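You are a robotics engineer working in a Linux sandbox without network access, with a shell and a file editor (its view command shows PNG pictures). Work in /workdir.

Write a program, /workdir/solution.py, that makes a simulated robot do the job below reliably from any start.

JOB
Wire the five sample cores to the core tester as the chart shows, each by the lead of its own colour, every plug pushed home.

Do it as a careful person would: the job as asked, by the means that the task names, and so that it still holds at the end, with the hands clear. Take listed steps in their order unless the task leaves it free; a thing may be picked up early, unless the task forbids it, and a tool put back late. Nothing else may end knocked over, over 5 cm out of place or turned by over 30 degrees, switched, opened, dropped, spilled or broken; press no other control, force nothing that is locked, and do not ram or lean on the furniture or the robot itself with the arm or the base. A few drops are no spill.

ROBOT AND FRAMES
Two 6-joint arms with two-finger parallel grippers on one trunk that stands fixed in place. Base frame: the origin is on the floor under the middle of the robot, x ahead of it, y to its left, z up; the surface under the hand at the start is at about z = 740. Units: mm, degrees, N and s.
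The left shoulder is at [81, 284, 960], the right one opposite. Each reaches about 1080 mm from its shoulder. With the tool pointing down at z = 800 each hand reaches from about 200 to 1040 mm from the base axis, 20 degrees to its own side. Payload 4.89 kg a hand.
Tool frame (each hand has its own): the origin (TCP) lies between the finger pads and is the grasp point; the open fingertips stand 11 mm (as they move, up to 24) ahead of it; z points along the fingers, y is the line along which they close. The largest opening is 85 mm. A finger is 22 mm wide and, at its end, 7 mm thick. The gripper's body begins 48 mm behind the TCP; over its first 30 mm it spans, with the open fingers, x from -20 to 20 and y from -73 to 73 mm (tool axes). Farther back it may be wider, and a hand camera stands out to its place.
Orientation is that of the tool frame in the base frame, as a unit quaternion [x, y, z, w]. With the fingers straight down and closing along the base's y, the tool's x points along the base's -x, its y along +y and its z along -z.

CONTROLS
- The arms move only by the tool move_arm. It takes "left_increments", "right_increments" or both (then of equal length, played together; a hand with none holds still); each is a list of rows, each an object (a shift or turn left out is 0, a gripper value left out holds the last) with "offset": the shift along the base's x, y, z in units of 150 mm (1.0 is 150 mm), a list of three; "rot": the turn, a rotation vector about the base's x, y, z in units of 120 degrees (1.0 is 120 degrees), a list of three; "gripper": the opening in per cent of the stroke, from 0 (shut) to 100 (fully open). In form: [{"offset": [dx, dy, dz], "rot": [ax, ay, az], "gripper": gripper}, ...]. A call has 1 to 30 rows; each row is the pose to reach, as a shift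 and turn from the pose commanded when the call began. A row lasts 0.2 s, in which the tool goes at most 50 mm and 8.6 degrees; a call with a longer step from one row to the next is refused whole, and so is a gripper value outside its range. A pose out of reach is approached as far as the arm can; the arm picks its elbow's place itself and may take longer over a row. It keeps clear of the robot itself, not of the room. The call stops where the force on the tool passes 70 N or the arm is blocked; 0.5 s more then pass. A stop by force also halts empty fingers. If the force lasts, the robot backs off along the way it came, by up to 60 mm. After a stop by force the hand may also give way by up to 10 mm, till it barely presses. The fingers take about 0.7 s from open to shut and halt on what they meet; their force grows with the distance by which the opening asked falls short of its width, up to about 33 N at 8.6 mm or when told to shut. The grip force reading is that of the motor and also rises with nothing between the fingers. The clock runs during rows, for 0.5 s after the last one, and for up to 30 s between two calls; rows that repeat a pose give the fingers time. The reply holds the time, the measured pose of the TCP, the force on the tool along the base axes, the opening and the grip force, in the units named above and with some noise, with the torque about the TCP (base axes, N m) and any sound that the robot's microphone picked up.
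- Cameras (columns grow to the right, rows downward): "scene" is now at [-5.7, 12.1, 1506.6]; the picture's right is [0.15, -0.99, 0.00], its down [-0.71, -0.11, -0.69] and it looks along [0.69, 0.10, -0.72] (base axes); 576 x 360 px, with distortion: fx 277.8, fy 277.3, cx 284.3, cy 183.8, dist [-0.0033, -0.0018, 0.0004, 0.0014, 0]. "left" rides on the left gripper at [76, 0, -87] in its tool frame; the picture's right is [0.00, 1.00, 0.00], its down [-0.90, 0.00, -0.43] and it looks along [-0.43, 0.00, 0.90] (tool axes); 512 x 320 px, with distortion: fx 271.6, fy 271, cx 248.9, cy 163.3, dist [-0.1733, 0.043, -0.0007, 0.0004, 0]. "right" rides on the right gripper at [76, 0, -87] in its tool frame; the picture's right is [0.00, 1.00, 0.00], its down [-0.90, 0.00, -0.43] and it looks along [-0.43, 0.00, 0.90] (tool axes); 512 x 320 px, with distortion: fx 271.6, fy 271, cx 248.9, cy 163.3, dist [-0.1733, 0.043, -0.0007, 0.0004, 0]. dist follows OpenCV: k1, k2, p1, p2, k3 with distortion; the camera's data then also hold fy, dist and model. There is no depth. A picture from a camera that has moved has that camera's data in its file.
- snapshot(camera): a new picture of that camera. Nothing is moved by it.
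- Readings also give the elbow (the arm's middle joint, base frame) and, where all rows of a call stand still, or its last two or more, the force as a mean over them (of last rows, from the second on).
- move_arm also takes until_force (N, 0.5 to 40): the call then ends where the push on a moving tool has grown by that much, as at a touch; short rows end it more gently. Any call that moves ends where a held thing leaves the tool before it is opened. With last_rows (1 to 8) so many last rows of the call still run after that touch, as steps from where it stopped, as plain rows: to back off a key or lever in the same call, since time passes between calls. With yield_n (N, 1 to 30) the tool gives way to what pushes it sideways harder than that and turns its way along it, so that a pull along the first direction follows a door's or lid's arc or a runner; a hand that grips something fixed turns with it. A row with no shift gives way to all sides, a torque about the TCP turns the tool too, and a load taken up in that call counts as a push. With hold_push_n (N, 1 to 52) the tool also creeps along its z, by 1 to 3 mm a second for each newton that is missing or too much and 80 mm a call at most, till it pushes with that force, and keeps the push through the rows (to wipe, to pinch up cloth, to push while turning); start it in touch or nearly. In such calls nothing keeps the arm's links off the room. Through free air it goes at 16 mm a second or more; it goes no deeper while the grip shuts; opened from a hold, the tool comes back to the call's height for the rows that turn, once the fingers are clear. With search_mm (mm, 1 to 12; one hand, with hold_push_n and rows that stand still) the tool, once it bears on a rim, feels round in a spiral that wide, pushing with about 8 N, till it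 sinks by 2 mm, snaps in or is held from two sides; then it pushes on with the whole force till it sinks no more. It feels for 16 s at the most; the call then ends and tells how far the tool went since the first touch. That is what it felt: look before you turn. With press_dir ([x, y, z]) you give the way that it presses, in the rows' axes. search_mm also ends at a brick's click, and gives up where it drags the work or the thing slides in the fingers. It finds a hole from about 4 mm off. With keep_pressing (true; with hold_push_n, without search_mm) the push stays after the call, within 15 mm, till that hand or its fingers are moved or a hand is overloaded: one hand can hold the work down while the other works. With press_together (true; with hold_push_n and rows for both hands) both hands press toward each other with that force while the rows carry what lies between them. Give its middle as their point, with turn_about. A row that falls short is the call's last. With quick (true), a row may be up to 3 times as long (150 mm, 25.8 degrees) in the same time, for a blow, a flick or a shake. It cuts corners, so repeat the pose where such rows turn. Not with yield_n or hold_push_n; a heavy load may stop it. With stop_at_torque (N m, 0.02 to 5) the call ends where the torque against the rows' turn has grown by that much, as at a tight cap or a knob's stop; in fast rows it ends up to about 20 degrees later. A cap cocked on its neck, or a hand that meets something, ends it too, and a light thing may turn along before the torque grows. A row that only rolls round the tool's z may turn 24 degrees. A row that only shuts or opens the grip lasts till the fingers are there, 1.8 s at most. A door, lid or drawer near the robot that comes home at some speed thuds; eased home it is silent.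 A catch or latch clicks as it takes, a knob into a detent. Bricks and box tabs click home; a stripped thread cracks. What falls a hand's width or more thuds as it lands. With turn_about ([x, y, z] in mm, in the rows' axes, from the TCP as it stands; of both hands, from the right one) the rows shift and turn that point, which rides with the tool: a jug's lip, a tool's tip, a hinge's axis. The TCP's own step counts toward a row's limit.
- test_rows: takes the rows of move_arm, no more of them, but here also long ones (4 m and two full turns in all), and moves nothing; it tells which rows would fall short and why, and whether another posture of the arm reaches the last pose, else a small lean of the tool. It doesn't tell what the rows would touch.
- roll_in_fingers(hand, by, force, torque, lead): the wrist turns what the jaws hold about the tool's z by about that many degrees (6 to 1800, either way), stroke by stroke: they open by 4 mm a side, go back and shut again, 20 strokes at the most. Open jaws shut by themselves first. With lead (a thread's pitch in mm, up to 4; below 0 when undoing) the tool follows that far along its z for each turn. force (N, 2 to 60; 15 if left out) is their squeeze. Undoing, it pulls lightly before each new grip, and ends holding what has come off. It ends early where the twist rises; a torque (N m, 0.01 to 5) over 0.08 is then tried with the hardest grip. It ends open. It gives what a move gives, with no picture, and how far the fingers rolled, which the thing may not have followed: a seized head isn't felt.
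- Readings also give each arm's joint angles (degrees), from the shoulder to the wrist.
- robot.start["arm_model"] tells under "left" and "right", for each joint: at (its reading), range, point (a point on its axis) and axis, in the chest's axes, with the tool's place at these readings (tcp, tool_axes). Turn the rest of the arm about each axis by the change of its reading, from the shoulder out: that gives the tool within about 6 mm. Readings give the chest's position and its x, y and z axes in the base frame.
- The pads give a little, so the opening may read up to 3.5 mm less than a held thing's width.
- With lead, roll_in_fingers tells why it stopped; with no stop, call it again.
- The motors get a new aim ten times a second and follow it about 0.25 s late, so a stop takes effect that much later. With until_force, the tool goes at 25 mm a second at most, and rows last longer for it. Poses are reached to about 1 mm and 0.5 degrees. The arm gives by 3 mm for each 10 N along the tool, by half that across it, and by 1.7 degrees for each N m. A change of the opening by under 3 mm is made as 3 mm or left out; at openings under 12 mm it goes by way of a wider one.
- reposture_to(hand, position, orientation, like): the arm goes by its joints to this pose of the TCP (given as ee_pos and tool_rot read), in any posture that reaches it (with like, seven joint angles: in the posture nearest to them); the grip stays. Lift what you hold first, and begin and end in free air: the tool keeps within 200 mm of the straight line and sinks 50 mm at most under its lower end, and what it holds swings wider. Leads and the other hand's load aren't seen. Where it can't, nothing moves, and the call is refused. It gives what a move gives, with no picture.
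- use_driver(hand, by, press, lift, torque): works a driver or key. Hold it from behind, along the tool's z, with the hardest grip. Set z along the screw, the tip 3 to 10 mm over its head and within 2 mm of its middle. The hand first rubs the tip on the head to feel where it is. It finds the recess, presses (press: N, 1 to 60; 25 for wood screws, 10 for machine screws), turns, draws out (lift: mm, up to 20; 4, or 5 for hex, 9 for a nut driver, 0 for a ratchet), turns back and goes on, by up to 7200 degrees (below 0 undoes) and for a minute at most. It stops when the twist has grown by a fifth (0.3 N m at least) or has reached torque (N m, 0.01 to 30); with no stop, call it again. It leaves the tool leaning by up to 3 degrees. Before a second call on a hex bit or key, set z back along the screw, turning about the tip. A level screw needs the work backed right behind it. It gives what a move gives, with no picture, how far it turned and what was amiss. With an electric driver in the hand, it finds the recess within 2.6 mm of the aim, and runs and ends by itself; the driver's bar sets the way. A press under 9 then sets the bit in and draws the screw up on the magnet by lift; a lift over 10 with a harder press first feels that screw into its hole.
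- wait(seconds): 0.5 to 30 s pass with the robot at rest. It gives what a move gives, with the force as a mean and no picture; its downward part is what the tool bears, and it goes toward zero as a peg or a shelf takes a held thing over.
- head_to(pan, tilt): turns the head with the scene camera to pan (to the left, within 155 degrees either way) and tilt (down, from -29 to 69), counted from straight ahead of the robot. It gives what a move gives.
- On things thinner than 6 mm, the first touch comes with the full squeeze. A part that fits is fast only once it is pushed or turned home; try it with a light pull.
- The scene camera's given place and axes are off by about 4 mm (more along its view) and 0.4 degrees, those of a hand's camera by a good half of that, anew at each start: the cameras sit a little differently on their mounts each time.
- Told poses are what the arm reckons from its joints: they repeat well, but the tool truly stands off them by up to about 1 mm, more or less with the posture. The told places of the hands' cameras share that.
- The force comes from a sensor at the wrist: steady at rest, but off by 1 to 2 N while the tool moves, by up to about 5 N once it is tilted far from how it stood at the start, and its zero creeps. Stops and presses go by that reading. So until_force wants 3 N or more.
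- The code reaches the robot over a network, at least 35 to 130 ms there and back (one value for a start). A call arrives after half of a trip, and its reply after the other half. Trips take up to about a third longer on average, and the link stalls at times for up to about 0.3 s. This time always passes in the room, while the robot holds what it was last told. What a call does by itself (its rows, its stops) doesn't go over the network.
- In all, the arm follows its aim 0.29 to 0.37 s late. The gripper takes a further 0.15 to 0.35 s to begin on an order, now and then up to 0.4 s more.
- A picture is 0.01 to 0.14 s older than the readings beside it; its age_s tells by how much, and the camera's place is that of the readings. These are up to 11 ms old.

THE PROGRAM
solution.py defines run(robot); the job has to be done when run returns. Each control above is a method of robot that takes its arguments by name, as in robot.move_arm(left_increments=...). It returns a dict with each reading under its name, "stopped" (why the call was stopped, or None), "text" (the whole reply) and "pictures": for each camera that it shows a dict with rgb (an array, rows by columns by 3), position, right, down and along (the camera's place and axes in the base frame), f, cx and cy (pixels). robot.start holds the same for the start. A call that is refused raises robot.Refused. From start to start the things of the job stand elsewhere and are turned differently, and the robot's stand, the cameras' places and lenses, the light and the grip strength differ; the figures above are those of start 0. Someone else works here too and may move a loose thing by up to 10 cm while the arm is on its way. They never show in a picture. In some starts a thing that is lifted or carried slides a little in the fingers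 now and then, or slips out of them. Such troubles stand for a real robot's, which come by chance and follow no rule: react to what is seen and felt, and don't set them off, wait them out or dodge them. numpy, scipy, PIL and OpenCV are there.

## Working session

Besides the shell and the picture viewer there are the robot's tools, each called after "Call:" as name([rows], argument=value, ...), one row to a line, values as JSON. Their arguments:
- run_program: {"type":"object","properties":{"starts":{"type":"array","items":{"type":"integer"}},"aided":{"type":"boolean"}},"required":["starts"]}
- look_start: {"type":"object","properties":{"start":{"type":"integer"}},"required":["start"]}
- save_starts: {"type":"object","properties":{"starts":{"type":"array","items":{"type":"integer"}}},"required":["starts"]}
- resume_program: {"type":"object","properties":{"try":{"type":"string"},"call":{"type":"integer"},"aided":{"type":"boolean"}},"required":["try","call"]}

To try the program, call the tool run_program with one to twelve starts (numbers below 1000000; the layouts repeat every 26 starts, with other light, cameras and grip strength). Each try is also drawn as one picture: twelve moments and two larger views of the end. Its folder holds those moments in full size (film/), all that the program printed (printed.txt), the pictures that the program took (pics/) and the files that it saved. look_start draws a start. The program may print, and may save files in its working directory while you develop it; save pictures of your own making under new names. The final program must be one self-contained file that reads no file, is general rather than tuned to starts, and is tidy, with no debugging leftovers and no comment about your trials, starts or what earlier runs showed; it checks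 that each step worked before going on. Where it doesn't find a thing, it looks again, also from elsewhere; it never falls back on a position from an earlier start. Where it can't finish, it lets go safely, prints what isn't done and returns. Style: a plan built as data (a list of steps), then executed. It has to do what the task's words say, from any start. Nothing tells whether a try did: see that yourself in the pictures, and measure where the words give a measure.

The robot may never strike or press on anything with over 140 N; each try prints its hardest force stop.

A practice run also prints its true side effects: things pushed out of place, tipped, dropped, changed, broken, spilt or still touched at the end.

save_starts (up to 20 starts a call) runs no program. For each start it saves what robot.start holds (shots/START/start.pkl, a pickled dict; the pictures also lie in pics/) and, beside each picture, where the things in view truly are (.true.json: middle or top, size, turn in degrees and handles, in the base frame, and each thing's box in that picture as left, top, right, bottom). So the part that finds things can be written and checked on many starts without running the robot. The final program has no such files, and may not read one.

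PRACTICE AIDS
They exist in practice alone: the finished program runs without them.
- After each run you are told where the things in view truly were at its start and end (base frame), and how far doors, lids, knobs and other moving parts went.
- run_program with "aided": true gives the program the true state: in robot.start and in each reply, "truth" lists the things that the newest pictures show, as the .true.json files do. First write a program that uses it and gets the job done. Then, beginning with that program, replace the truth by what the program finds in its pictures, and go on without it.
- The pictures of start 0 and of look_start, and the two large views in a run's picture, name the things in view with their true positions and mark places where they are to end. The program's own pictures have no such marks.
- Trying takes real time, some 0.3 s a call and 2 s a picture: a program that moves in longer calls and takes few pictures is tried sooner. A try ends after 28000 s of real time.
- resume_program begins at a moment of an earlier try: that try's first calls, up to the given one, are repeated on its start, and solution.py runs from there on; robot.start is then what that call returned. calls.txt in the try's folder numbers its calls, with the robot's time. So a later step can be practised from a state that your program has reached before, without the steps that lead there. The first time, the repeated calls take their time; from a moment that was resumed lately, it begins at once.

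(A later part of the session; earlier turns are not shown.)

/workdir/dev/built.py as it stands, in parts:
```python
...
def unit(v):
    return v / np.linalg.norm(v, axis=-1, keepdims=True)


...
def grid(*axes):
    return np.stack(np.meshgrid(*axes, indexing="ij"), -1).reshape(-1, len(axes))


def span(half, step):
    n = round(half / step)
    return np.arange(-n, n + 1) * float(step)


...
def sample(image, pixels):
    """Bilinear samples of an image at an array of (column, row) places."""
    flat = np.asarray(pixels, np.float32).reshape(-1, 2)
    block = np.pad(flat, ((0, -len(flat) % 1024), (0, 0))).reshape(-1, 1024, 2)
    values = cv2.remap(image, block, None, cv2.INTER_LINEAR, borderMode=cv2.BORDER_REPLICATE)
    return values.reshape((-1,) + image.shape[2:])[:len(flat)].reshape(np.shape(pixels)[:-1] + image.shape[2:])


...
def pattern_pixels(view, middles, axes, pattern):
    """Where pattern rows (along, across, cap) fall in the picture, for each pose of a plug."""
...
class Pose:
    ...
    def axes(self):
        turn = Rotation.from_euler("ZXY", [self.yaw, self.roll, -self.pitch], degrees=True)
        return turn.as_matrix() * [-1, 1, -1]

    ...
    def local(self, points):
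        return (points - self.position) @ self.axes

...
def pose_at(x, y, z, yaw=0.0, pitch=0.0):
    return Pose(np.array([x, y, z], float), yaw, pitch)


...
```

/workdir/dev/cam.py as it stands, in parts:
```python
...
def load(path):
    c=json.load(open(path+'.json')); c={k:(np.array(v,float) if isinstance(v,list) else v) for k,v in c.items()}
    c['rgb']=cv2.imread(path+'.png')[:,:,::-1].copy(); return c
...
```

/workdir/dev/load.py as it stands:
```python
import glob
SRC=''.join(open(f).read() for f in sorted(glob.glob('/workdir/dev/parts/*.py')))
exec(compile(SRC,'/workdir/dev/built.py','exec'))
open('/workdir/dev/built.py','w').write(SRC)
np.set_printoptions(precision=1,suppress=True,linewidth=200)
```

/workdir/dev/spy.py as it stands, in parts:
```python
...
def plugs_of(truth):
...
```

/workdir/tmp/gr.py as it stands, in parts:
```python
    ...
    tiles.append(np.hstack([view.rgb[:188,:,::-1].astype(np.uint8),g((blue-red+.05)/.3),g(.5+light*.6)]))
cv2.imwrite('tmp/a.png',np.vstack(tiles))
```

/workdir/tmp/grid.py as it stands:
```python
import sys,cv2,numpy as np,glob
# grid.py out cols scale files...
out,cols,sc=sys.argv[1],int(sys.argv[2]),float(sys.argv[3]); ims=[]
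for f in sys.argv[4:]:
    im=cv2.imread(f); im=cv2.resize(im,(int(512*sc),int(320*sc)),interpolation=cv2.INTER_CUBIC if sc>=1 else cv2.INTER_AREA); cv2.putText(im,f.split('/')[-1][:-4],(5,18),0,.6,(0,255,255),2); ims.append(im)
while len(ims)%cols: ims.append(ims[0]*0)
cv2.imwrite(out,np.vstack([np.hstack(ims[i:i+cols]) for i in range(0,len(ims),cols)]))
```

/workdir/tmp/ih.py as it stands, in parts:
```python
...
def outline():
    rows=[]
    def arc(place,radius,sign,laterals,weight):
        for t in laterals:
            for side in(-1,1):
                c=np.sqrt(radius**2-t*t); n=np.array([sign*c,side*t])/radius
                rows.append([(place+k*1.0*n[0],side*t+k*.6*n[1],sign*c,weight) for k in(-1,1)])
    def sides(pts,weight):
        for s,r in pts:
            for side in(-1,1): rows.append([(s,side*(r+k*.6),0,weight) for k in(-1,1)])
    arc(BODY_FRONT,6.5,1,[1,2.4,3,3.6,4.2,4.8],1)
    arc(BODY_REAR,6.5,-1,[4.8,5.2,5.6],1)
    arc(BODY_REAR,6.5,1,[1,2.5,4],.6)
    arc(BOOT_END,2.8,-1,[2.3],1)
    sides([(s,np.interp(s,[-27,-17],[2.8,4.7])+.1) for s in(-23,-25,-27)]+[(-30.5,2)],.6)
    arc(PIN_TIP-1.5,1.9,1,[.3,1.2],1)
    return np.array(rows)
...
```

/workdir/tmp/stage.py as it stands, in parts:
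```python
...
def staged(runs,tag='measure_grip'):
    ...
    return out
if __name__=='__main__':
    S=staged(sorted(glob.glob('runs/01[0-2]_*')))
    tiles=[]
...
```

```bash
cd /workdir; ls runs/01*/cal.pkl; sed -i "s#runs/01\[0-2\]_\*#runs/01[1-2]_*#" tmp/stage.py; python tmp/stage.py
```

```text
runs/011_start2/cal.pkl
runs/011_start21/cal.pkl
runs/012_start12/cal.pkl
runs/012_start3/cal.pkl
runs/012_start5/cal.pkl
runs/012_start7/cal.pkl
011_start2 46 l black [-0.7 -0.3 -0. ] 0
011_start2 47 r black [-0.3  1.1  0.8] 1
011_start2 104 l blue [-1.2  0.7 -0.1] 0
011_start2 105 r blue [-1.4 -0.3 -0.3] 1
011_start2 152 l brown [ 0.  -0.6 -0.4] 1
011_start2 153 r brown [-0.9 -0.1 -0. ] 1
011_start2 181 l grey [-0.7 -0.3  0.3] 1
011_start2 182 r grey [-0.4 -0.4 -0.1] 0
011_start2 207 l green [-0.6  0.6 -0.6] 0
011_start2 208 r green [-0.6  0.4 -0.3] 0
011_start21 41 l black [ 0.5  0.1 -0.1] 0
011_start21 42 r black [ 0.6 -1.6 -0.9] 0
011_start21 67 l brown [ 0.1  0.7 -0.6] 0
011_start21 68 r brown [-0.5 -1.3  0.4] 0
011_start21 93 l grey [ 0.1  0.5 -0.8] 1
011_start21 94 r grey [-0.1 -0.9 -0.3] 0
011_start21 119 l blue [-1.1  0.1 -0.2] 0
011_start21 120 r blue [-0.3 -0.7  0. ] 0
011_start21 145 l green [-0.8  0.2 -0.6] 0
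011_start21 146 r green [ 0.3 -1.5 -0.1] 0
012_start12 62 l black [ 0.9 -0.3 -0.4] 0
012_start12 63 r black [-4.  -0.6 -0.1] 0
012_start12 154 l grey [-2.   0.3  0.1] 0
012_start12 155 r grey [-1.1 -0.9  0.4] 1
012_start12 182 l brown [-0.4  1.   0.1] 1
012_start12 183 r brown [-0.1  0.9 -0.4] 0
012_start12 210 l blue [-0.3  0.6  0.4] 0
012_start12 211 r blue [-1.4 -0.3 -0.2] 0
012_start12 254 l green [-1.4  0.3  0.1] 0
012_start12 255 r green [-3.3 -0.7  5.8] -27
012_start12 283 r green [-1.5  1.   3.6] -19
012_start12 315 r green [-2.3  0.1  3. ] -19
012_start12 347 r green [-2.1  1.4  2.9] -19
012_start12 379 r green [-1.7  0.4  3.1] -20
012_start12 411 r green [-2.4  1.   3.2] -19
012_start12 443 r green [-1.8  0.8  3.1] -19
012_start3 101 l black [-0.9  1.9 -0.2] 0
012_start3 102 r black [ 0.  -0.7  0.2] 0
012_start3 145 l grey [-1.3 -0.4  0.3] 1
012_start3 146 r grey [-1.2 -0.4  0.9] 0
012_start3 173 l brown [ 1.3 -0.5 -0.1] 1
012_start3 174 r brown [ 0.3  0.5 -1.1] 1
012_start3 201 l green [0.8 0.8 0.1] 1
012_start3 202 r green [ 0.1 -0.5  0.3] 0
012_start3 229 l blue [-0.4  0.2  0.2] 1
012_start3 230 r blue [-1.4 -0.6  0.4] 0
012_start5 110 l green [-0.2 -0.   0.2] 1
012_start5 111 r green [-2.   0.2 -0.4] 1
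012_start5 138 l black [ 0.  -0.1 -1.1] 0
012_start5 139 r black [ 0.1  0.3 -0.1] 0
012_start5 166 l grey [-1.3  0.5  0.5] 0
012_start5 167 r grey [-1.1  0.6  0.2] 1
012_start5 194 l brown [ 0.5 -0.2 -0.2] 0
012_start5 195 r brown [-0.4  0.5 -0.9] 0
012_start5 222 l blue [ 0.5 -0.7  0.2] 1
012_start5 223 r blue [-1.   0.  -0.4] 0
012_start7 73 l black [-0.   1.1  0.4] 1
012_start7 74 r black [-0.2 -0.2  1. ] 2
012_start7 101 l brown [0.3 0.4 0.3] 4
012_start7 102 r brown [ 0.7 -0.5 -0.9] 0
012_start7 129 l grey [-1.1 -0.3 -0.5] 0
012_start7 130 r grey [ 0.3  0.1 -0.2] 0
012_start7 157 l blue [-0.2  0.5  0.3] 0
012_start7 158 r blue [-1.1  0.5  0.1] 1
```

```bash
cd /workdir; python dev/show.py runs/012_start12 46 70 | cut -c1-230; python - <<'E'
import sys,pickle,glob; sys.path.insert(0,'dev')
from load import *; from spy import plugs_of
from collections import Counter
for run in sorted(glob.glob('runs/01[0-2]_*')):
    L=pickle.load(open(run+'/spy.pkl','rb')); C=Counter(); big=set()
    for e in L:
        if e.get('tag','').endswith('hover_over') and e['name']=='snapshot':
            for t in plugs_of(e['reply'].get('truth')):
                if t[1][2]<775 and abs(t[3]-90)>3: big.add((t[0],tuple(t[1].astype(int).tolist()),t[3]))
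    print(run,sorted(big)[:12])
E
```

```text
46 hover_over | l [812.9 279.5 825.3] [ 70  2 -14] F[ 0 -1 0] w22.4 | r [ 728.6 -248.2 824.4] [-97  6  0] F[1 0 0] w21.9 
47 pick_up/hover_over snap left
48 pick_up/hover_over snap right
49 pick_up | l [803.9 261.5 818.7] [ 69  2 -16] F[0 0 0] w22.4 | r [ 732.4 -227.9 818.8] [-98  6  0] F[0 0 1] w21.9 
50 close_on | l [819.5 257.7 767.5] [ 69  2 -16] F[0 0 1] w22.4 
51 close_on | l [819.4 257.9 766.8] [ 68  2 -16] F[-1 0 4] w12.8 
52 slide_out | l [808.8 261.9 766.9] [ 68  2 -16] F[ 0 -1 1] w12.8 
53 slide_out | l [808.9 262. 767.4] [ 68  2 -16] F[1 0 2] w21.6 
54 slide_out | l [810.8 260. 766.7] [68 6 -8] F[1 0 1] w21.6 
55 close_on | l [810. 259. 766.5] [69 6 -8] F[ 0 -1 0] w21.6 
56 close_on | l [810.9 259.7 766.1] [68 6 -8] F[-1 -2 3] w12.8 
57 close_on | r [ 732.8 -233.6 765.2] [-98  6  0] F[0 1 1] w21.9 stopped in row 2 (right hand): the force on the tool changed by as much as was a
58 close_on | r [ 732.1 -232.7 765.3] [-98  6  0] F[1 0 2] w12.8 
59 lift | l [802.8 253.7 805.6] [68 6 -8] F[ 0 -1 0] w12.8 ih[0.8 0.2 1.7] t90 | r [ 732.4 -224.6 803.5] [-98  6  0] F[0 0 0] w12.8 ih[-4.7 -0.7 1.6] t90 
60 draw_clear | l [770.9 252.6 821.1] [90 6 0] F[ 0 0 -1] w12.8 ih[ 0.2 -0.2 1.3] t90 | r [ 770.4 -224.9 820.3] [-90  6  0] F[0 0 0] w12.8 ih[-4.1 -0.7 0.8] t90 
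61 carry_to_sockets | l [763.5 252.2 861.2] [ 0 -8 0] F[ 0 1 -1] w12.8 ih[ 0.5 -0.3 1.1] t76 | r [764.9 67.4 861. ] [ 0 -8 0] F[0 0 0] w12.8 ih[-4.3 -0.6 1.2] t76 
62 carry_to_sockets/measure_grip snap left
63 carry_to_sockets/measure_grip snap right
64 carry_to_sockets | l [830.7 253. 805.5] [0 6 0] F[0 0 0] w12.8 ih[ 1.1 -0.2 1.9] t90 | r [829.8 66.6 804.1] [0 6 0] F[0 0 0] w12.8 ih[-4.  0.1 1. ] t90 
65 feel_for_socket | l [846.4 252.4 805.1] [0 6 0] F[-7 1 2] w12.8 ih[0.5 0.4 1.3] t90 
66 push_home | l [852.9 252.5 804.8] [0 5 0] F[-24  2  4] w12.8 ih[0.2 0.3 1.7] t90  heard: snap
67 push_home | l [852.5 252.5 804.3] [0 6 0] F[-1 2 0] w12.8 ih[0.3 0.3 2.1] t91 
68 feel_for_socket | r [846.1 67.3 804.1] [0 6 0] F[-5 1 1] w12.8 ih[-4.2 -0.4 1. ] t90 
69 push_home | r [856.4 67.3 804.2] [ 0 5 -1] F[-25 -5  3] w12.8 ih[-4.3 -0.3 1. ] t89  heard: snap
70 push_home | r [856.1 67.1 803.8] [0 6 0] F[0 3 0] w12.8 ih[-4.3 -0.2 1.3] t90 
runs/010_start12 []
runs/010_start13 []
runs/011_start2 []
runs/011_start21 [('brown', (801, 243, 750), 96)]
runs/012_start12 [('blue', (753, -129, 747), 85), ('green', (781, -69, 750), 71), ('green', (784, -68, 750), 71), ('green', (785, -70, 750), 71), ('green', (785, -65, 750), 71), ('green', (786, -68, 750), 71), ('green', (786, -67, 750), 71), ('green', (796, -37, 752), 64), ('green', (810, -38, 749), 73)]
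runs/012_start3 []
runs/012_start5 []
runs/012_start7 [('black', (619, -317, 748), 81)]
```

```bash
cd /workdir; cat > tmp/st2.py <<'E'
exec(open('tmp/stage.py').read().split("if __name__")[0])
S=staged(sorted(glob.glob('runs/01[1-2]_*')))
sel=[s for s in S if s['run'].endswith('start12') and s['n'] in(62,63,154,155,182,183,210,211,254,255,283,315)]+[s for s in S if s['run'].endswith('start7')][:6]
tiles=[]
for s in sel:
    v=s['view']; im=cv2.resize((255*np.clip(v.rgb[140:300,215:290,::-1]/255,0,1)**.7).astype(np.uint8),None,fx=2.8,fy=2.8,interpolation=cv2.INTER_CUBIC)
    cv2.putText(im,f"{s['run'][9:]} {s['n']}",(5,15),0,.5,(0,255,255),1); tiles.append(im)
cv2.imwrite('tmp/a.png',np.vstack([np.hstack(tiles[i:i+6]) for i in range(0,len(tiles),6)]))
E
python tmp/st2.py
```

```text
(no output)
```

View /workdir/tmp/a.png

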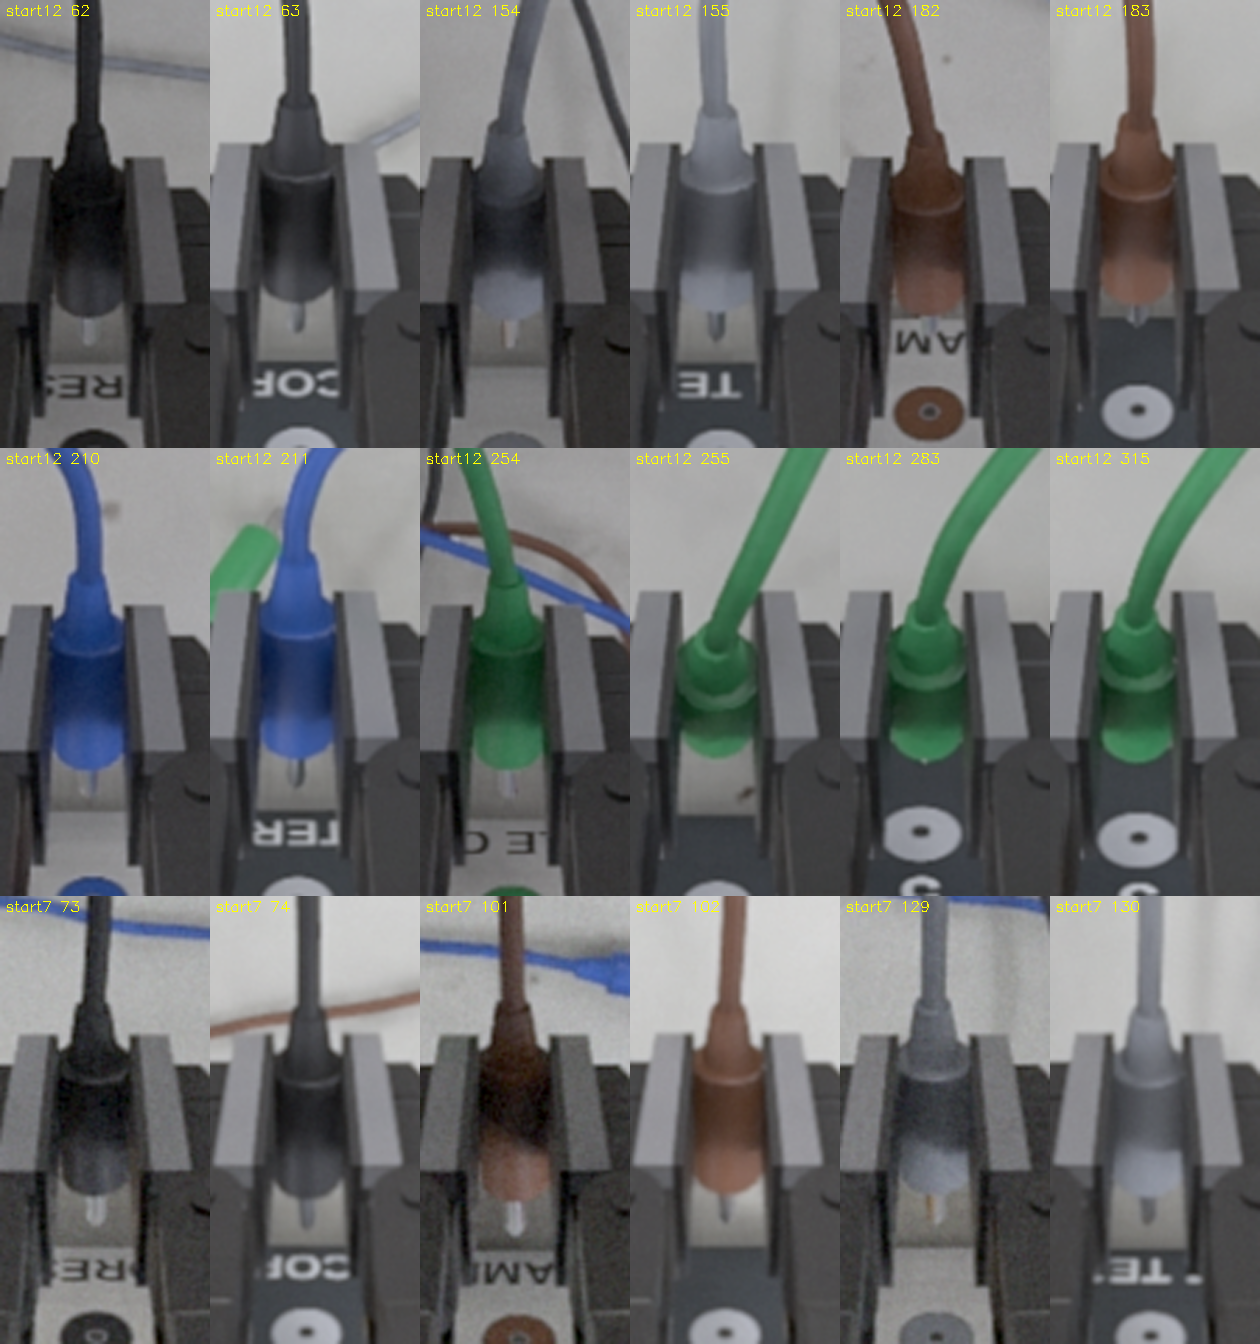

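```bash
cd /workdir; cat > tmp/ih2.py <<'E'
exec(open('tmp/stage.py').read().split("if __name__")[0])
import os,time
if os.path.exists('tmp/staged.pkl') and len(sys.argv)<2: S=pickle.load(open('tmp/staged.pkl','rb'))
else:
    S=staged(sorted(glob.glob('runs/01[1-9]_*'))); pickle.dump(S,open('tmp/staged.pkl','wb'))
def held_outline():
    rows=[]
    def arc(place,radius,sign,laterals,weight):
        for t in np.r_[laterals,np.negative(laterals)]:
            c=sign*np.sqrt(radius**2-t*t)
            rows.append([(place+k*c/radius,t+k*.6*t/radius,c,weight) for k in(-1,1)])
    def sides(pts,weight):
        for s,r in pts:
            for side in(-1,1): rows.append([(s,side*(r+k*.6),0,weight) for k in(-1,1)])
    arc(BODY_FRONT,6.5,1,[1,2.4,3,3.6,4.2,4.8,5.4,5.8],1)
    arc(BODY_REAR,6.5,-1,[4.8,5.2,5.6],1)
    arc(BODY_REAR,6.5,1,[1,2.5,4],.6)
    arc(BOOT_END,2.8,-1,[2.3],1)
    sides([(s,np.interp(s,[-27,-17],[2.8,4.7])+.1) for s in(-23,-25,-27)]+[(-30.5,2)],.6)
    arc(PIN_TIP-1.5,1.9,1,[.3,1.2],1)
    return np.array(rows)
O=held_outline()
def fit(view,m0,p0,wd=.002,wt=.002,wa=.002):
    img=np.log(cv2.GaussianBlur(view.rgb,(0,0),.6)+12)
    ray=unit((m0-view.position)*[1,0,1]); across=np.cross(ray,[0,1,0])
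    best=np.zeros(3)
    for steps in(grid(span(9,.5),span(9,3),np.arange(-36,22,2)),grid(span(1,.2),span(6,1),span(5,.5))):
        st=best+steps; p=np.radians(p0-st[:,2])
        ax=np.stack([-np.cos(p),0*p,np.sin(p)],1)
        mid=m0+st[:,:1]*across+st[:,1:2]*ray
        v=sample(img,pattern_pixels(view,mid,ax,O.reshape(-1,4))).reshape(len(st),-1,2,3)
        e=np.minimum(np.abs(v[:,:,1]-v[:,:,0]).max(-1),.45)@O[:,0,3]/O[:,0,3].sum()/.45
        sc=e-wa*(st[:,0]/3)**2-wd*(st[:,1]/3)**2-wt*np.abs(st[:,2]/3)
        i=sc.argmax(); best=st[i]
    return st[i],e[i],mid[i],ax[i]
if __name__=='__main__':
  tiles=[];E=[]
  for s in S:
    t=s['truth']; v=s['view']; t0=time.time()
    R=pose_at(0,0,0,pitch=s['pitch']).axes.T
    d=(s['pose'].local(t[1])-s['middle'])@R; tt=t[3]-90-(s['pose'].pitch-s['pitch'])
    st,e,mid,ax=fit(v,s['middle'],s['pitch'])
    f=(mid-s['middle'])@R; tip=f+25*np.array([np.cos(np.radians(st[2])),0,np.sin(np.radians(st[2]))]); ttip=d+25*np.array([np.cos(np.radians(tt)),0,np.sin(np.radians(tt))])
    E.append([*(tip-ttip)[[0,2]],st[2]-tt])
    if np.abs(E[-1]).max()>2 or abs(tt)>3: print(s['run'][5:],s['n'],s['hand'][0],s['colour'],'true',d[[0,2]],round(tt),'fit',f[[0,2]],st[2],'%.2f'%e,'tip err',np.array(E[-1]))
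    im=cv2.resize((255*np.clip(v.rgb[160:275,222:282,::-1]/255,0,1)**.7).astype(np.uint8),None,fx=3.5,fy=3.5,interpolation=cv2.INTER_CUBIC)
    for q in pattern_pixels(v,mid[None],ax[None],O.mean(1))[0]: cv2.circle(im,(int((q[0]-222+.5)*3.5),int((q[1]-160+.5)*3.5)),1,(0,255,255),-1)
    cv2.putText(im,f"{s['run'][9:]} {s['n']}",(5,15),0,.5,(0,255,255),1)
    if np.abs(E[-1]).max()>3 or abs(tt)>3: tiles.append(im)
  E=np.array(E); print(E.mean(0),E.std(0),time.time()-t0)
  tiles=tiles[:18]
  while len(tiles)%6: tiles.append(tiles[0]*0)
  cv2.imwrite('tmp/a.png',np.vstack([np.hstack(tiles[i:i+6]) for i in range(0,len(tiles),6)]))
E
python tmp/ih2.py 1
```

```text
011_start2 46 l black true [-0.7 -0. ] 0 fit [-1.1 11.4] 20.5 0.81 tip err [-1.9 20.1 20.3]
011_start2 47 r black true [-0.3  0.8] 1 fit [-1.1  8.6] 17.5 0.89 tip err [-2.  15.  16.8]
011_start2 105 r blue true [-1.4 -0.3] 1 fit [ 2.5 -3.1] 6.5 0.95 tip err [ 3.7 -0.2  5.9]
011_start2 152 l brown true [ 0.  -0.4] 1 fit [1.3 4. ] 15.0 0.80 tip err [ 0.4 10.6 14.3]
011_start2 153 r brown true [-0.9 -0. ] 1 fit [2.3 2.2] 24.5 0.93 tip err [ 1.  12.3 23.8]
011_start2 181 l grey true [-0.7  0.3] 1 fit [ 2.3 -2. ] 5.5 0.79 tip err [ 2.9 -0.3  4.4]
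011_start2 182 r grey true [-0.4 -0.1] 0 fit [ 2.1 -0.7] 4.0 0.85 tip err [2.5 1.  3.8]
011_start2 207 l green true [-0.6 -0.6] 0 fit [ 5.4 -4.5] 6.5 0.87 tip err [ 5.9 -1.   6.9]
011_start2 208 r green true [-0.6 -0.3] 0 fit [ 6.5 -3.4] 20.0 0.83 tip err [ 5.6  5.4 20.1]
011_start21 41 l black true [ 0.5 -0.1] 0 fit [ 7.6 -3.9] 23.5 0.89 tip err [ 5.   6.3 23.8]
011_start21 42 r black true [ 0.6 -0.9] 0 fit [ 3.9 -0.4] 14.0 0.95 tip err [ 2.6  6.6 13.9]
011_start21 67 l brown true [ 0.1 -0.6] 0 fit [ 4.6 -1.2] 20.5 0.85 tip err [ 2.8  8.1 20.5]
011_start21 68 r brown true [-0.5  0.4] 0 fit [ 3.6 -2. ] 25.0 0.88 tip err [ 1.8  8.1 25. ]
011_start21 93 l grey true [ 0.1 -0.8] 1 fit [ 6.1 -3.9] 21.0 0.81 tip err [ 4.3  5.6 20.4]
011_start21 94 r grey true [-0.1 -0.3] 0 fit [ 2.8 -2.8] 4.0 0.87 tip err [ 2.9 -0.7  4.1]
011_start21 119 l blue true [-1.1 -0.2] 0 fit [ 5.4 -4.5] 5.0 0.89 tip err [ 6.4 -2.1  5.2]
011_start21 120 r blue true [-0.3  0. ] 0 fit [ 2.9 -2.8] 3.0 0.98 tip err [ 3.2 -1.5  3.1]
011_start21 145 l green true [-0.8 -0.6] 0 fit [ 6.9 -5.8] 9.5 0.95 tip err [ 7.4 -1.1  9.3]
011_start21 146 r green true [ 0.3 -0.1] 0 fit [ 6.  -3.9] 20.5 0.90 tip err [ 4.2  4.9 20.4]
012_start12 62 l black true [ 0.9 -0.4] 0 fit [ 7.3 -5.4] 3.0 0.88 tip err [ 6.4 -3.7  3.1]
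012_start12 63 r black true [-4.  -0.1] 0 fit [-0.7 -2.1] 2.0 0.92 tip err [ 3.3 -1.2  2. ]
012_start12 154 l grey true [-2.   0.1] 0 fit [ 1.9 -2.3] 3.0 0.62 tip err [ 3.9 -1.   3.1]
012_start12 155 r grey true [-1.1  0.4] 1 fit [-0.3  2.5] 7.5 0.55 tip err [0.5 5.  6.8]
012_start12 182 l brown true [-0.4  0.1] 1 fit [-1.7  7.5] 17.0 0.82 tip err [-2.4 14.2 16. ]
012_start12 183 r brown true [-0.1 -0.4] 0 fit [0.3 3.4] 15.0 0.64 tip err [-0.4 10.1 14.7]
012_start12 210 l blue true [-0.3  0.4] 0 fit [ 7.5 -6.6] 12.5 0.93 tip err [ 7.2 -1.8 12. ]
012_start12 211 r blue true [-1.4 -0.2] 0 fit [ 2.8 -2.8] 2.5 0.91 tip err [ 4.2 -1.5  2.4]
012_start12 254 l green true [-1.4  0.1] 0 fit [ 5.9 -5.4] 4.5 0.89 tip err [ 7.3 -3.5  4.5]
012_start12 255 r green true [-3.3  5.8] -27 fit [0.5 3.3] -24.5 0.73 tip err [ 4.3 -1.5  2.4]
012_start12 283 r green true [-1.5  3.6] -19 fit [ 4.7 -0.9] -14.0 0.80 tip err [ 6.8 -2.5  4.8]
012_start12 315 r green true [-2.3  3. ] -19 fit [ 3.4 -0.9] -15.0 0.81 tip err [ 6.2 -2.3  3.8]
012_start12 347 r green true [-2.1  2.9] -19 fit [ 4.4 -1.3] -14.5 0.76 tip err [ 7.1 -2.3  4.5]
012_start12 379 r green true [-1.7  3.1] -20 fit [-0.1  2.7] -16.5 0.84 tip err [2.  0.9 3.2]
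012_start12 411 r green true [-2.4  3.2] -19 fit [ 3.7 -0.5] -15.0 0.80 tip err [ 6.7 -2.   4. ]
012_start12 443 r green true [-1.8  3.1] -19 fit [ 5.3 -1.8] -14.5 0.78 tip err [ 7.7 -2.9  4.6]
012_start3 101 l black true [-0.9 -0.2] 0 fit [ 3.6 -3.5] 4.0 0.73 tip err [ 4.4 -1.5  4.1]
012_start3 102 r black true [0.  0.2] 0 fit [ 4.  -3.1] 0.5 0.91 tip err [ 4.  -3.1  0.5]
012_start3 146 r grey true [-1.2  0.9] 0 fit [ 1.5 -1.3] 2.0 0.62 tip err [ 2.8 -1.3  2.1]
012_start3 173 l brown true [ 1.3 -0.1] 1 fit [0.6 6.8] 20.5 0.84 tip err [-2.3 15.4 19.9]
012_start3 174 r brown true [ 0.3 -1.1] 1 fit [ 6.4 -0.2] 21.0 0.81 tip err [ 4.4  9.5 20.3]
012_start3 201 l green true [0.8 0.1] 1 fit [ 7.1 -5.7] 4.5 0.82 tip err [ 6.2 -4.1  3.8]
012_start3 202 r green true [0.1 0.3] 0 fit [ 5.4 -4.5] 3.5 0.88 tip err [ 5.3 -3.2  3.6]
012_start3 229 l blue true [-0.4  0.2] 1 fit [ 2.4 -1.8] 2.0 0.84 tip err [ 2.8 -1.4  1.3]
012_start3 230 r blue true [-1.4  0.4] 0 fit [ 3.  -2.7] 1.0 0.90 tip err [ 4.4 -2.5  1.4]
012_start5 111 r green true [-2.  -0.4] 1 fit [ 2.1 -3.6] 4.0 0.88 tip err [ 4.  -1.8  3. ]
012_start5 138 l black true [ 0.  -1.1] 0 fit [ 5.9 -5.4] 3.0 0.92 tip err [ 5.8 -2.9  3.2]
012_start5 166 l grey true [-1.3  0.5] 0 fit [ 0.8 -0.6] 2.5 0.61 tip err [2.1 0.  2.5]
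012_start5 167 r grey true [-1.1  0.2] 1 fit [-5.2 16. ] 25.0 0.81 tip err [-6.4 26.  24.1]
012_start5 195 r brown true [-0.4 -0.9] 0 fit [ 4.6 -3.9] 5.0 0.85 tip err [ 4.9 -0.7  5.1]
012_start5 222 l blue true [0.5 0.2] 1 fit [ 6.  -5.3] 4.0 0.88 tip err [ 5.4 -4.2  3. ]
012_start7 74 r black true [-0.2  1. ] 2 fit [ 5.8 -4.1] 3.5 0.90 tip err [ 6.  -4.4  1.7]
012_start7 101 l brown true [0.3 0.3] 4 fit [ 5.1 -3.4] 7.0 0.74 tip err [ 4.6 -2.4  3.1]
012_start7 102 r brown true [ 0.7 -0.9] 0 fit [ 7.  -5.8] 3.0 0.90 tip err [ 6.3 -3.6  3. ]
012_start7 129 l grey true [-1.1 -0.5] 0 fit [ 2.3 -2. ] 2.5 0.66 tip err [ 3.3 -0.3  2.6]
012_start7 130 r grey true [ 0.3 -0.2] 0 fit [-4.8 16.3] 25.0 0.76 tip err [-7.4 27.  24.7]
012_start7 157 l blue true [-0.2  0.3] 0 fit [ 5.6 -4.3] 3.5 0.92 tip err [ 5.7 -3.   3.5]
012_start7 158 r blue true [-1.1  0.1] 1 fit [ 4.6 -3.9] 2.5 0.89 tip err [ 5.6 -3.3  1.7]
[3.3 2.1 7.8] [3.1 7.1 7.8] 0.12462782859802246
```

```bash
cd /workdir; python - <<'E'
s=open('tmp/ih2.py').read()
s=s.replace("[1,2.4,3,3.6,4.2,4.8,5.4,5.8]","[1,2.4,3,3.6,4.2,4.8]").replace("grid(span(9,.5),span(9,3),np.arange(-36,22,2)),grid(span(1,.2),span(6,1),span(5,.5))","grid(span(9,.3),[0],np.arange(-36,22,1)),")
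open('tmp/ih2.py','w').write(s)
E
python tmp/ih2.py | tail -32
```

```text
011_start2 105 r blue true [-1.4 -0.3] 1 fit [-0.2 -0.2] 5.0 0.96 tip err [1.  2.1 4.4]
011_start2 152 l brown true [ 0.  -0.4] 1 fit [2.8 2.7] 16.0 0.83 tip err [ 1.8  9.7 15.3]
011_start2 153 r brown true [-0.9 -0. ] 1 fit [1.9 1.9] 21.0 0.94 tip err [ 1.2 10.6 20.3]
011_start2 181 l grey true [-0.7  0.3] 1 fit [0.2 0.2] 4.0 0.76 tip err [0.9 1.2 2.9]
011_start2 182 r grey true [-0.4 -0.1] 0 fit [0.9 0.8] 4.0 0.87 tip err [1.2 2.6 3.8]
011_start21 41 l black true [ 0.5 -0.1] 0 fit [1.5 1.4] 17.0 0.87 tip err [-0.   9.  17.3]
011_start21 42 r black true [ 0.6 -0.9] 0 fit [1.7 1.7] 11.0 0.94 tip err [ 0.7  7.4 10.9]
011_start21 67 l brown true [ 0.1 -0.6] 0 fit [2.8 2.7] 14.0 0.86 tip err [ 2.   9.3 14. ]
011_start21 68 r brown true [-0.5  0.4] 0 fit [0.6 0.6] 5.0 0.83 tip err [1.1 2.4 5. ]
011_start21 94 r grey true [-0.1 -0.3] 0 fit [0. 0.] 2.0 0.90 tip err [0.1 1.2 2.1]
011_start21 119 l blue true [-1.1 -0.2] 0 fit [1.3 1.2] 21.0 0.86 tip err [ 0.7 10.5 21.2]
011_start21 120 r blue true [-0.3  0. ] 0 fit [0.2 0.2] 2.0 0.97 tip err [0.5 1.1 2.1]
011_start21 145 l green true [-0.8 -0.6] 0 fit [0.7 0.6] 5.0 0.87 tip err [1.4 3.4 4.8]
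011_start21 146 r green true [ 0.3 -0.1] 0 fit [0.9 0.8] 4.0 0.84 tip err [0.5 2.7 3.9]
012_start12 63 r black true [-4.  -0.1] 0 fit [-1.5 -1.5] 1.0 0.92 tip err [ 2.5 -1.   1. ]
012_start12 155 r grey true [-1.1  0.4] 1 fit [1.1 1.1] 9.0 0.56 tip err [1.8 4.2 8.3]
012_start12 182 l brown true [-0.4  0.1] 1 fit [1.1 1.4] 6.0 0.87 tip err [1.4 3.4 5. ]
012_start12 183 r brown true [-0.1 -0.4] 0 fit [1.7 2.1] 17.0 0.66 tip err [ 0.8  9.6 16.7]
012_start12 255 r green true [-3.3  5.8] -27 fit [1.9 1.9] -24.0 0.72 tip err [ 5.8 -2.8  2.9]
012_start12 283 r green true [-1.5  3.6] -19 fit [1.9 1.9] -16.0 0.74 tip err [ 3.8 -0.5  2.8]
012_start12 315 r green true [-2.3  3. ] -19 fit [1.3 1.3] -16.0 0.74 tip err [ 4.  -0.5  2.8]
012_start12 347 r green true [-2.1  2.9] -19 fit [1.5 1.5] -16.0 0.70 tip err [ 4.  -0.2  3. ]
012_start12 379 r green true [-1.7  3.1] -20 fit [1.3 1.3] -16.0 0.82 tip err [ 3.5 -0.3  3.7]
012_start12 411 r green true [-2.4  3.2] -19 fit [1.5 1.5] -17.0 0.72 tip err [ 4.2 -0.9  2. ]
012_start12 443 r green true [-1.8  3.1] -19 fit [1.5 1.5] -17.0 0.73 tip err [ 3.6 -0.7  2.1]
012_start3 173 l brown true [ 1.3 -0.1] 1 fit [3.9 4.5] 21.0 0.82 tip err [ 1.  13.4 20.4]
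012_start3 174 r brown true [ 0.3 -1.1] 1 fit [2.3 2.7] 13.0 0.83 tip err [ 1.4  9.1 12.3]
012_start5 166 l grey true [-1.3  0.5] 0 fit [0.2 0.2] 2.0 0.61 tip err [1.5 0.6 2. ]
012_start7 101 l brown true [0.3 0.3] 4 fit [0.6 0.6] 6.0 0.69 tip err [0.3 1.2 2.1]
012_start7 130 r grey true [ 0.3 -0.2] 0 fit [2.4 2.3] 10.0 0.53 tip err [1.7 6.8 9.7]
012_start7 157 l blue true [-0.2  0.3] 0 fit [0.4 0.4] 2.0 0.87 tip err [0.6 1.  2. ]
[1.2 2.2 4.2] [1.2 3.7 6.1] 0.03444671630859375
```

View /workdir/tmp/a.png

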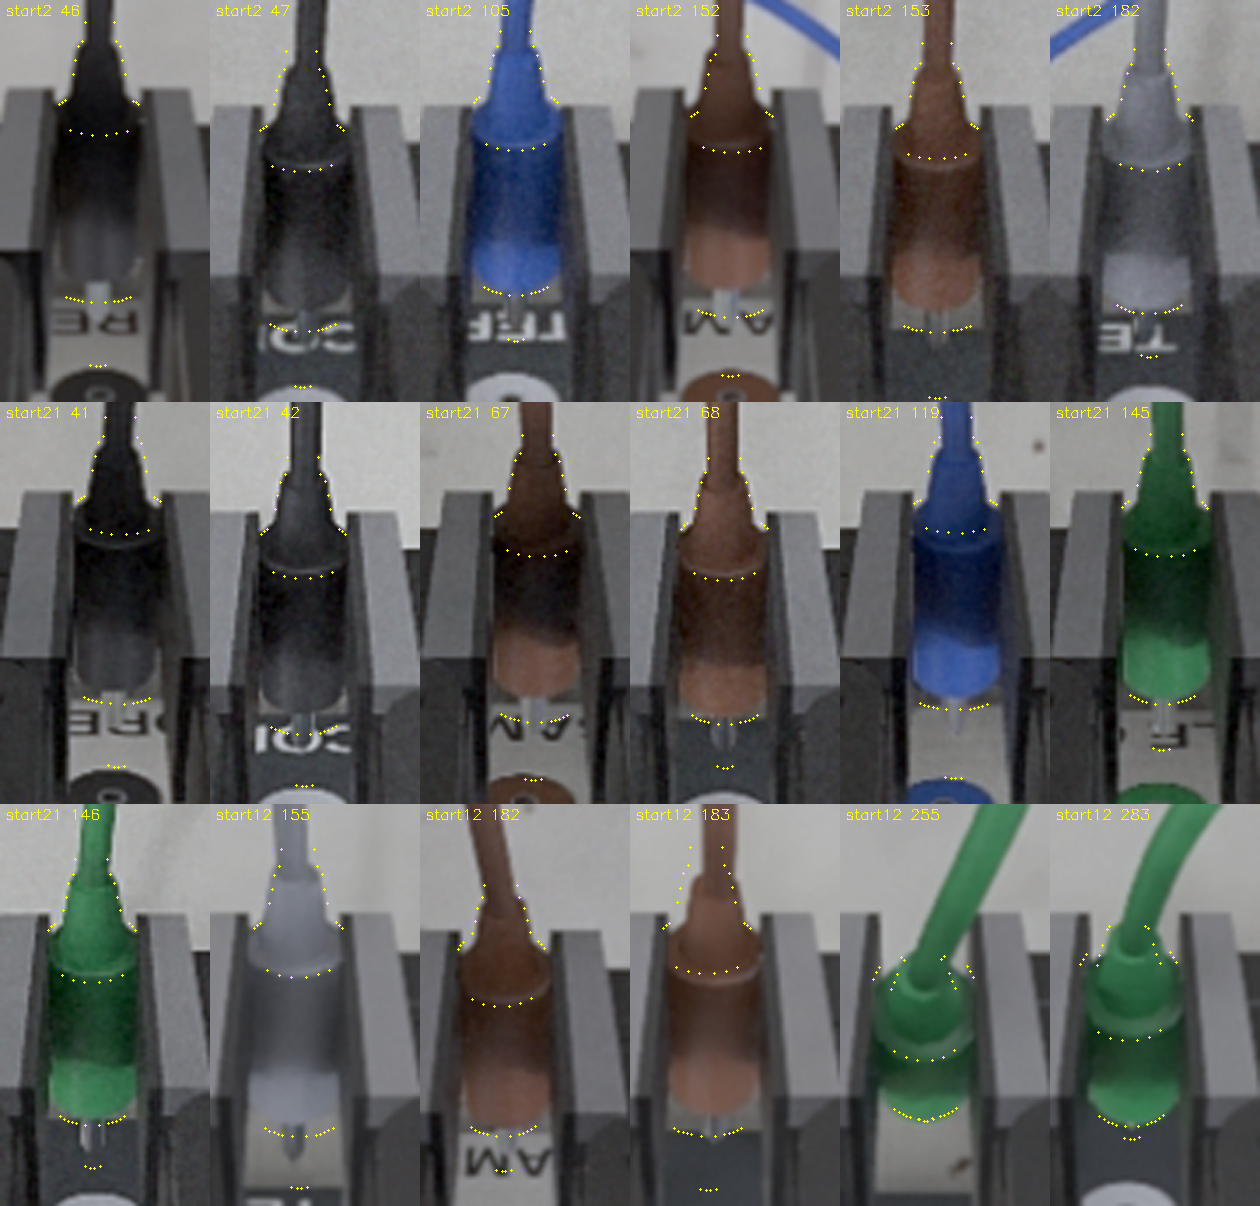

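```bash
cd /workdir; cut -c1-250 runs/012_start7/trace.txt | grep -v -E "feel_for|push_home|let_go|confirm $" | head -48; python dev/show.py runs/012_start7 168 192 | cut -c1-250
```

```text
#0 t=0 measure_boxes
#23 t=16 survey_bench
    {'brown': [([719, 164], 0.95), ([865, -329], 0.89)], 'black': [([767, -187], 0.97), ([857, 318], 0.76)], 'grey': [([641, -242], 0.84), ([620, 275], 0.83)], 'blue': [([774, 281], 0.98), ([682, -229], 0.96)], 'green': [([713, -150], 0.97), ([643, 3
#29 t=22 pick_up {'right': ('black', array([ 767., -187.]), -86)} False
#34 t=34 drag_to [ 619. -317.]
#36 t=44 put_down
#39 t=50 survey_bench
    {'brown': [([722, 166], 0.96), ([868, -329], 0.9)], 'black': [([617, -317], 0.94), ([813, 160], 0.93)], 'grey': [([620, 276], 0.9), ([640, -242], 0.77)], 'blue': [([774, 281], 0.97), ([682, -229], 0.97)], 'green': [([643, 363], 0.96), ([712, -150
#45 t=57 pick_up {'left': ('brown', array([722., 166.]), 113)} False
#50 t=71 drag_to [715. 190.]
#52 t=74 put_down
#55 t=79 survey_bench
    {'brown': [([859, -305], 0.93), ([713, 189], 0.89)], 'black': [([621, -319], 0.96), ([816, 158], 0.91)], 'grey': [([620, 275], 0.9), ([640, -242], 0.89)], 'blue': [([774, 281], 0.97), ([681, -229], 0.96)], 'green': [([643, 363], 0.97), ([712, -15
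#61 t=86 pick_up {'left': ('black', array([816., 158.]), 70), 'right': ('black', array([ 621., -319.]), -116)} True
#69 t=104 carry_to_sockets
    {'brown': [([713, 188], 0.93), ([860, -305], 0.92)], 'grey': [([620, 276], 0.91), ([640, -242], 0.88)], 'blue': [([775, 281], 0.97), ([682, -230], 0.97)], 'green': [([713, -151], 0.96), ([644, 362], 0.96)]}
#89 t=139 pick_up {'left': ('brown', array([713., 189.]), 107), 'right': ('brown', array([ 859., -305.]), -78)} True
#97 t=156 carry_to_sockets
    {'grey': [([620, 275], 0.89), ([640, -242], 0.88)], 'blue': [([774, 281], 0.97), ([682, -229], 0.96)], 'green': [([713, -151], 0.97), ([644, 362], 0.96)]}
#117 t=200 pick_up {'left': ('grey', array([620., 275.]), 92), 'right': ('grey', array([ 640., -242.]), -87)} True
#125 t=216 carry_to_sockets
    {'blue': [([774, 281], 0.97), ([682, -229], 0.96)], 'green': [([713, -150], 0.97), ([644, 362], 0.96)]}
#145 t=251 pick_up {'left': ('blue', array([774., 281.]), 81), 'right': ('blue', array([ 681., -229.]), -99)} True
#153 t=266 carry_to_sockets
    {'green': [([653, 364], 0.96), ([703, -123], 0.94)]}
   SETBACK the green lead has moved
#173 t=306 recover
#173 t=306 pick_up {'left': ('green', array([653., 364.]), 97), 'right': ('green', array([ 703., -123.]), -106)} True
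#181 t=322 carry_to_sockets
   SETBACK stopped in row 4 (right hand): the force on the tool changed by as much as was asked; the commanded pose now lies on the row's line, as far along as the tool got
#183 t=327 recover
#188 t=337 survey_bench
    {'green': [([651, 365], 0.95), ([702, -125], 0.94)]}
#194 t=344 pick_up {'left': ('green', array([651., 365.]), 96), 'right': ('green', array([ 702., -125.]), -106)} True
#202 t=359 carry_to_sockets
   SETBACK stopped in row 4 (right hand): the force on the tool changed by as much as was asked; the commanded pose now lies on the row's line, as far along as the tool got
#204 t=364 recover
#209 t=375 survey_bench
    {'green': [([702, -128], 0.96), ([649, 368], 0.95)]}
#215 t=382 pick_up {'left': ('green', array([649., 368.]), 98), 'right': ('green', array([ 702., -128.]), -104)} True
#223 t=398 carry_to_sockets
   SETBACK stopped in row 4 (right hand): the force on the tool changed by as much as was asked; the commanded pose now lies on the row's line, as far along as the tool got
#225 t=404 recover
#230 t=414 survey_bench
    {'green': [([648, 369], 0.95), ([701, -130], 0.94)]}
#236 t=421 pick_up {'left': ('green', array([648., 369.]), 103), 'right': ('green', array([ 701., -130.]), -101)} True
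#244 t=438 carry_to_sockets
   SETBACK stopped in row 4 (right hand): the force on the tool changed by as much as was asked; the commanded pose now lies on the row's line, as far along as the tool got
168 survey_bench | l [852.7 289.9 948.9] [ 0 -8 0] F[0 0 0] w22.4 | r [ 853. -169.6 949.4] [ 0 -8 0] F[-1 0 1] w22.4 
169 confirm/survey_bench snap left
170 confirm/survey_bench snap right
171 survey_bench | l [697.7 290.2 948.8] [ 0 -8 0] F[0 0 0] w22.4 | r [ 698.1 -169.8 948.2] [ 0 -8 0] F[0 0 1] w22.4 
172 confirm/survey_bench snap left
173 confirm/survey_bench snap right
174 hover_over | l [652.6 369.2 824.6] [97 6 0] F[0 0 1] w22.4 | r [ 701.6 -127.9 824.6] [-106  6  0] F[-1 0 1] w22.4 
175 pick_up/hover_over snap left
176 pick_up/hover_over snap right
177 pick_up | l [654.4 347. 818.1] [97 6 0] F[0 0 0] w22.4 | r [ 708.6 -107.1 818.8] [-105  6  0] F[-1 0 1] w22.4 
178 close_on | l [654. 352.9 764.9] [97 6 0] F[0 0 1] w22.4 
179 close_on | l [653.8 353.8 765.2] [97 6 0] F[-1 0 4] w12.8 
180 close_on | r [ 707.3 -113.2 764.9] [-105  6  0] F[-1 0 1] w22.4 
181 close_on | r [ 707.3 -113.  765. ] [-105  6  0] F[-1 1 4] w12.8 
182 lift | l [654.5 345.2 804.2] [97 6 0] F[0 0 0] w12.8 ih[-1.  0.4 0.8] t90 | r [ 710.4 -105.6 803.7] [-105  6  0] F[-1 0 0] w12.8 ih[-0.6 -0.9 1. ] t90 
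183 draw_clear | l [637.4 357. 820.7] [90 6 0] F[ 1 -4 0] w12.8 ih[-0.9 -0.5 1.3] t90 | r [ 636.7 -116.6 821.4] [-90  6  0] F[3 5 1] w12.8 ih[-0.1 0.2 1.4] t89 stopped in row 4 (right hand): the force on the tool changed by as much as was a
184 recover | l [653.4 355.9 790.1] [97 6 0] F[0 0 0] w12.8 ih[-0.7 0.3 0.8] t90 | r [ 706.9 -115.1 788.8] [-105  6  0] F[-1 0 1] w12.8 ih[-0.3 -0.3 1.9] t92 
185 put_down | l [653.5 355.9 765.3] [97 6 0] F[0 0 0] w12.8 ih[-0.8 -0.6 1.6] t90 
186 put_down | r [ 706.7 -115.  765.1] [-105  6  0] F[0 1 0] w12.8 ih[-0.3 -0.  1.6] t92 
187 let_go | l [653.6 355.9 765.4] [97 6 0] F[0 0 1] w22.4 | r [ 706.7 -115.  765. ] [-105  6  0] F[0 1 0] w22.4 
188 let_go | l [653.8 349.4 898.6] [97 6 0] F[0 0 0] w22.4 | r [ 709.1 -109.3 898.7] [-105  6  0] F[-1 1 0] w22.4 
189 survey_bench | l [853.5 289.7 948.9] [ 0 -8 0] F[0 0 1] w22.4 | r [ 852.5 -170.2 949.1] [ 0 -8 0] F[-1 1 0] w22.4 
190 survey_bench snap left
191 survey_bench snap right
192 survey_bench | l [697.7 290.1 948.3] [ 0 -8 0] F[0 1 0] w22.4 | r [ 698.1 -169.4 948.7] [ 0 -8 0] F[0 0 1] w22.4 
```

```bash
cd /workdir; ls runs/012_start7/pics | grep -E "^(169|17[0-3])_.*png"; python tmp/grid.py tmp/a.png 2 1.25 runs/012_start7/pics/169_left.png runs/012_start7/pics/170_right.png runs/012_start7/pics/172_left.png runs/012_start7/pics/173_right.png; ls runs/012_start7/film
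```

```text
170_left.png
171_right.png
173_left.png
00_0s.png
01_22s.png
02_65s.png
03_94s.png
04_118s.png
05_154s.png
06_226s.png
07_291s.png
08_360s.png
09_446s.png
10_614s.png
11_693s.png[ WARN:0@0.008] global loadsave.cpp:275 findDecoder imread_('runs/012_start7/pics/169_left.png'): can't open/read file: check file path/integrity
Traceback (most recent call last):
  File "/workdir/tmp/grid.py", line 5, in <module>
    im=cv2.imread(f); im=cv2.resize(im,(int(512*sc),int(320*sc)),interpolation=cv2.INTER_CUBIC if sc>=1 else cv2.INTER_AREA); cv2.putText(im,f.split('/')[-1][:-4],(5,18),0,.6,(0,255,255),2); ims.append(im)
                         ~~~~~~~~~~^^^^^^^^^^^^^^^^^^^^^^^^^^^^^^^^^^^^^^^^^^^^^^^^^^^^^^^^^^^^^^^^^^^^^^^^^^^^^^^^^^^^^^^^^
cv2.error: OpenCV(4.12.0) /io/opencv/modules/imgproc/src/resize.cpp:4208: error: (-215:Assertion failed) !ssize.empty() in function 'resize'
```

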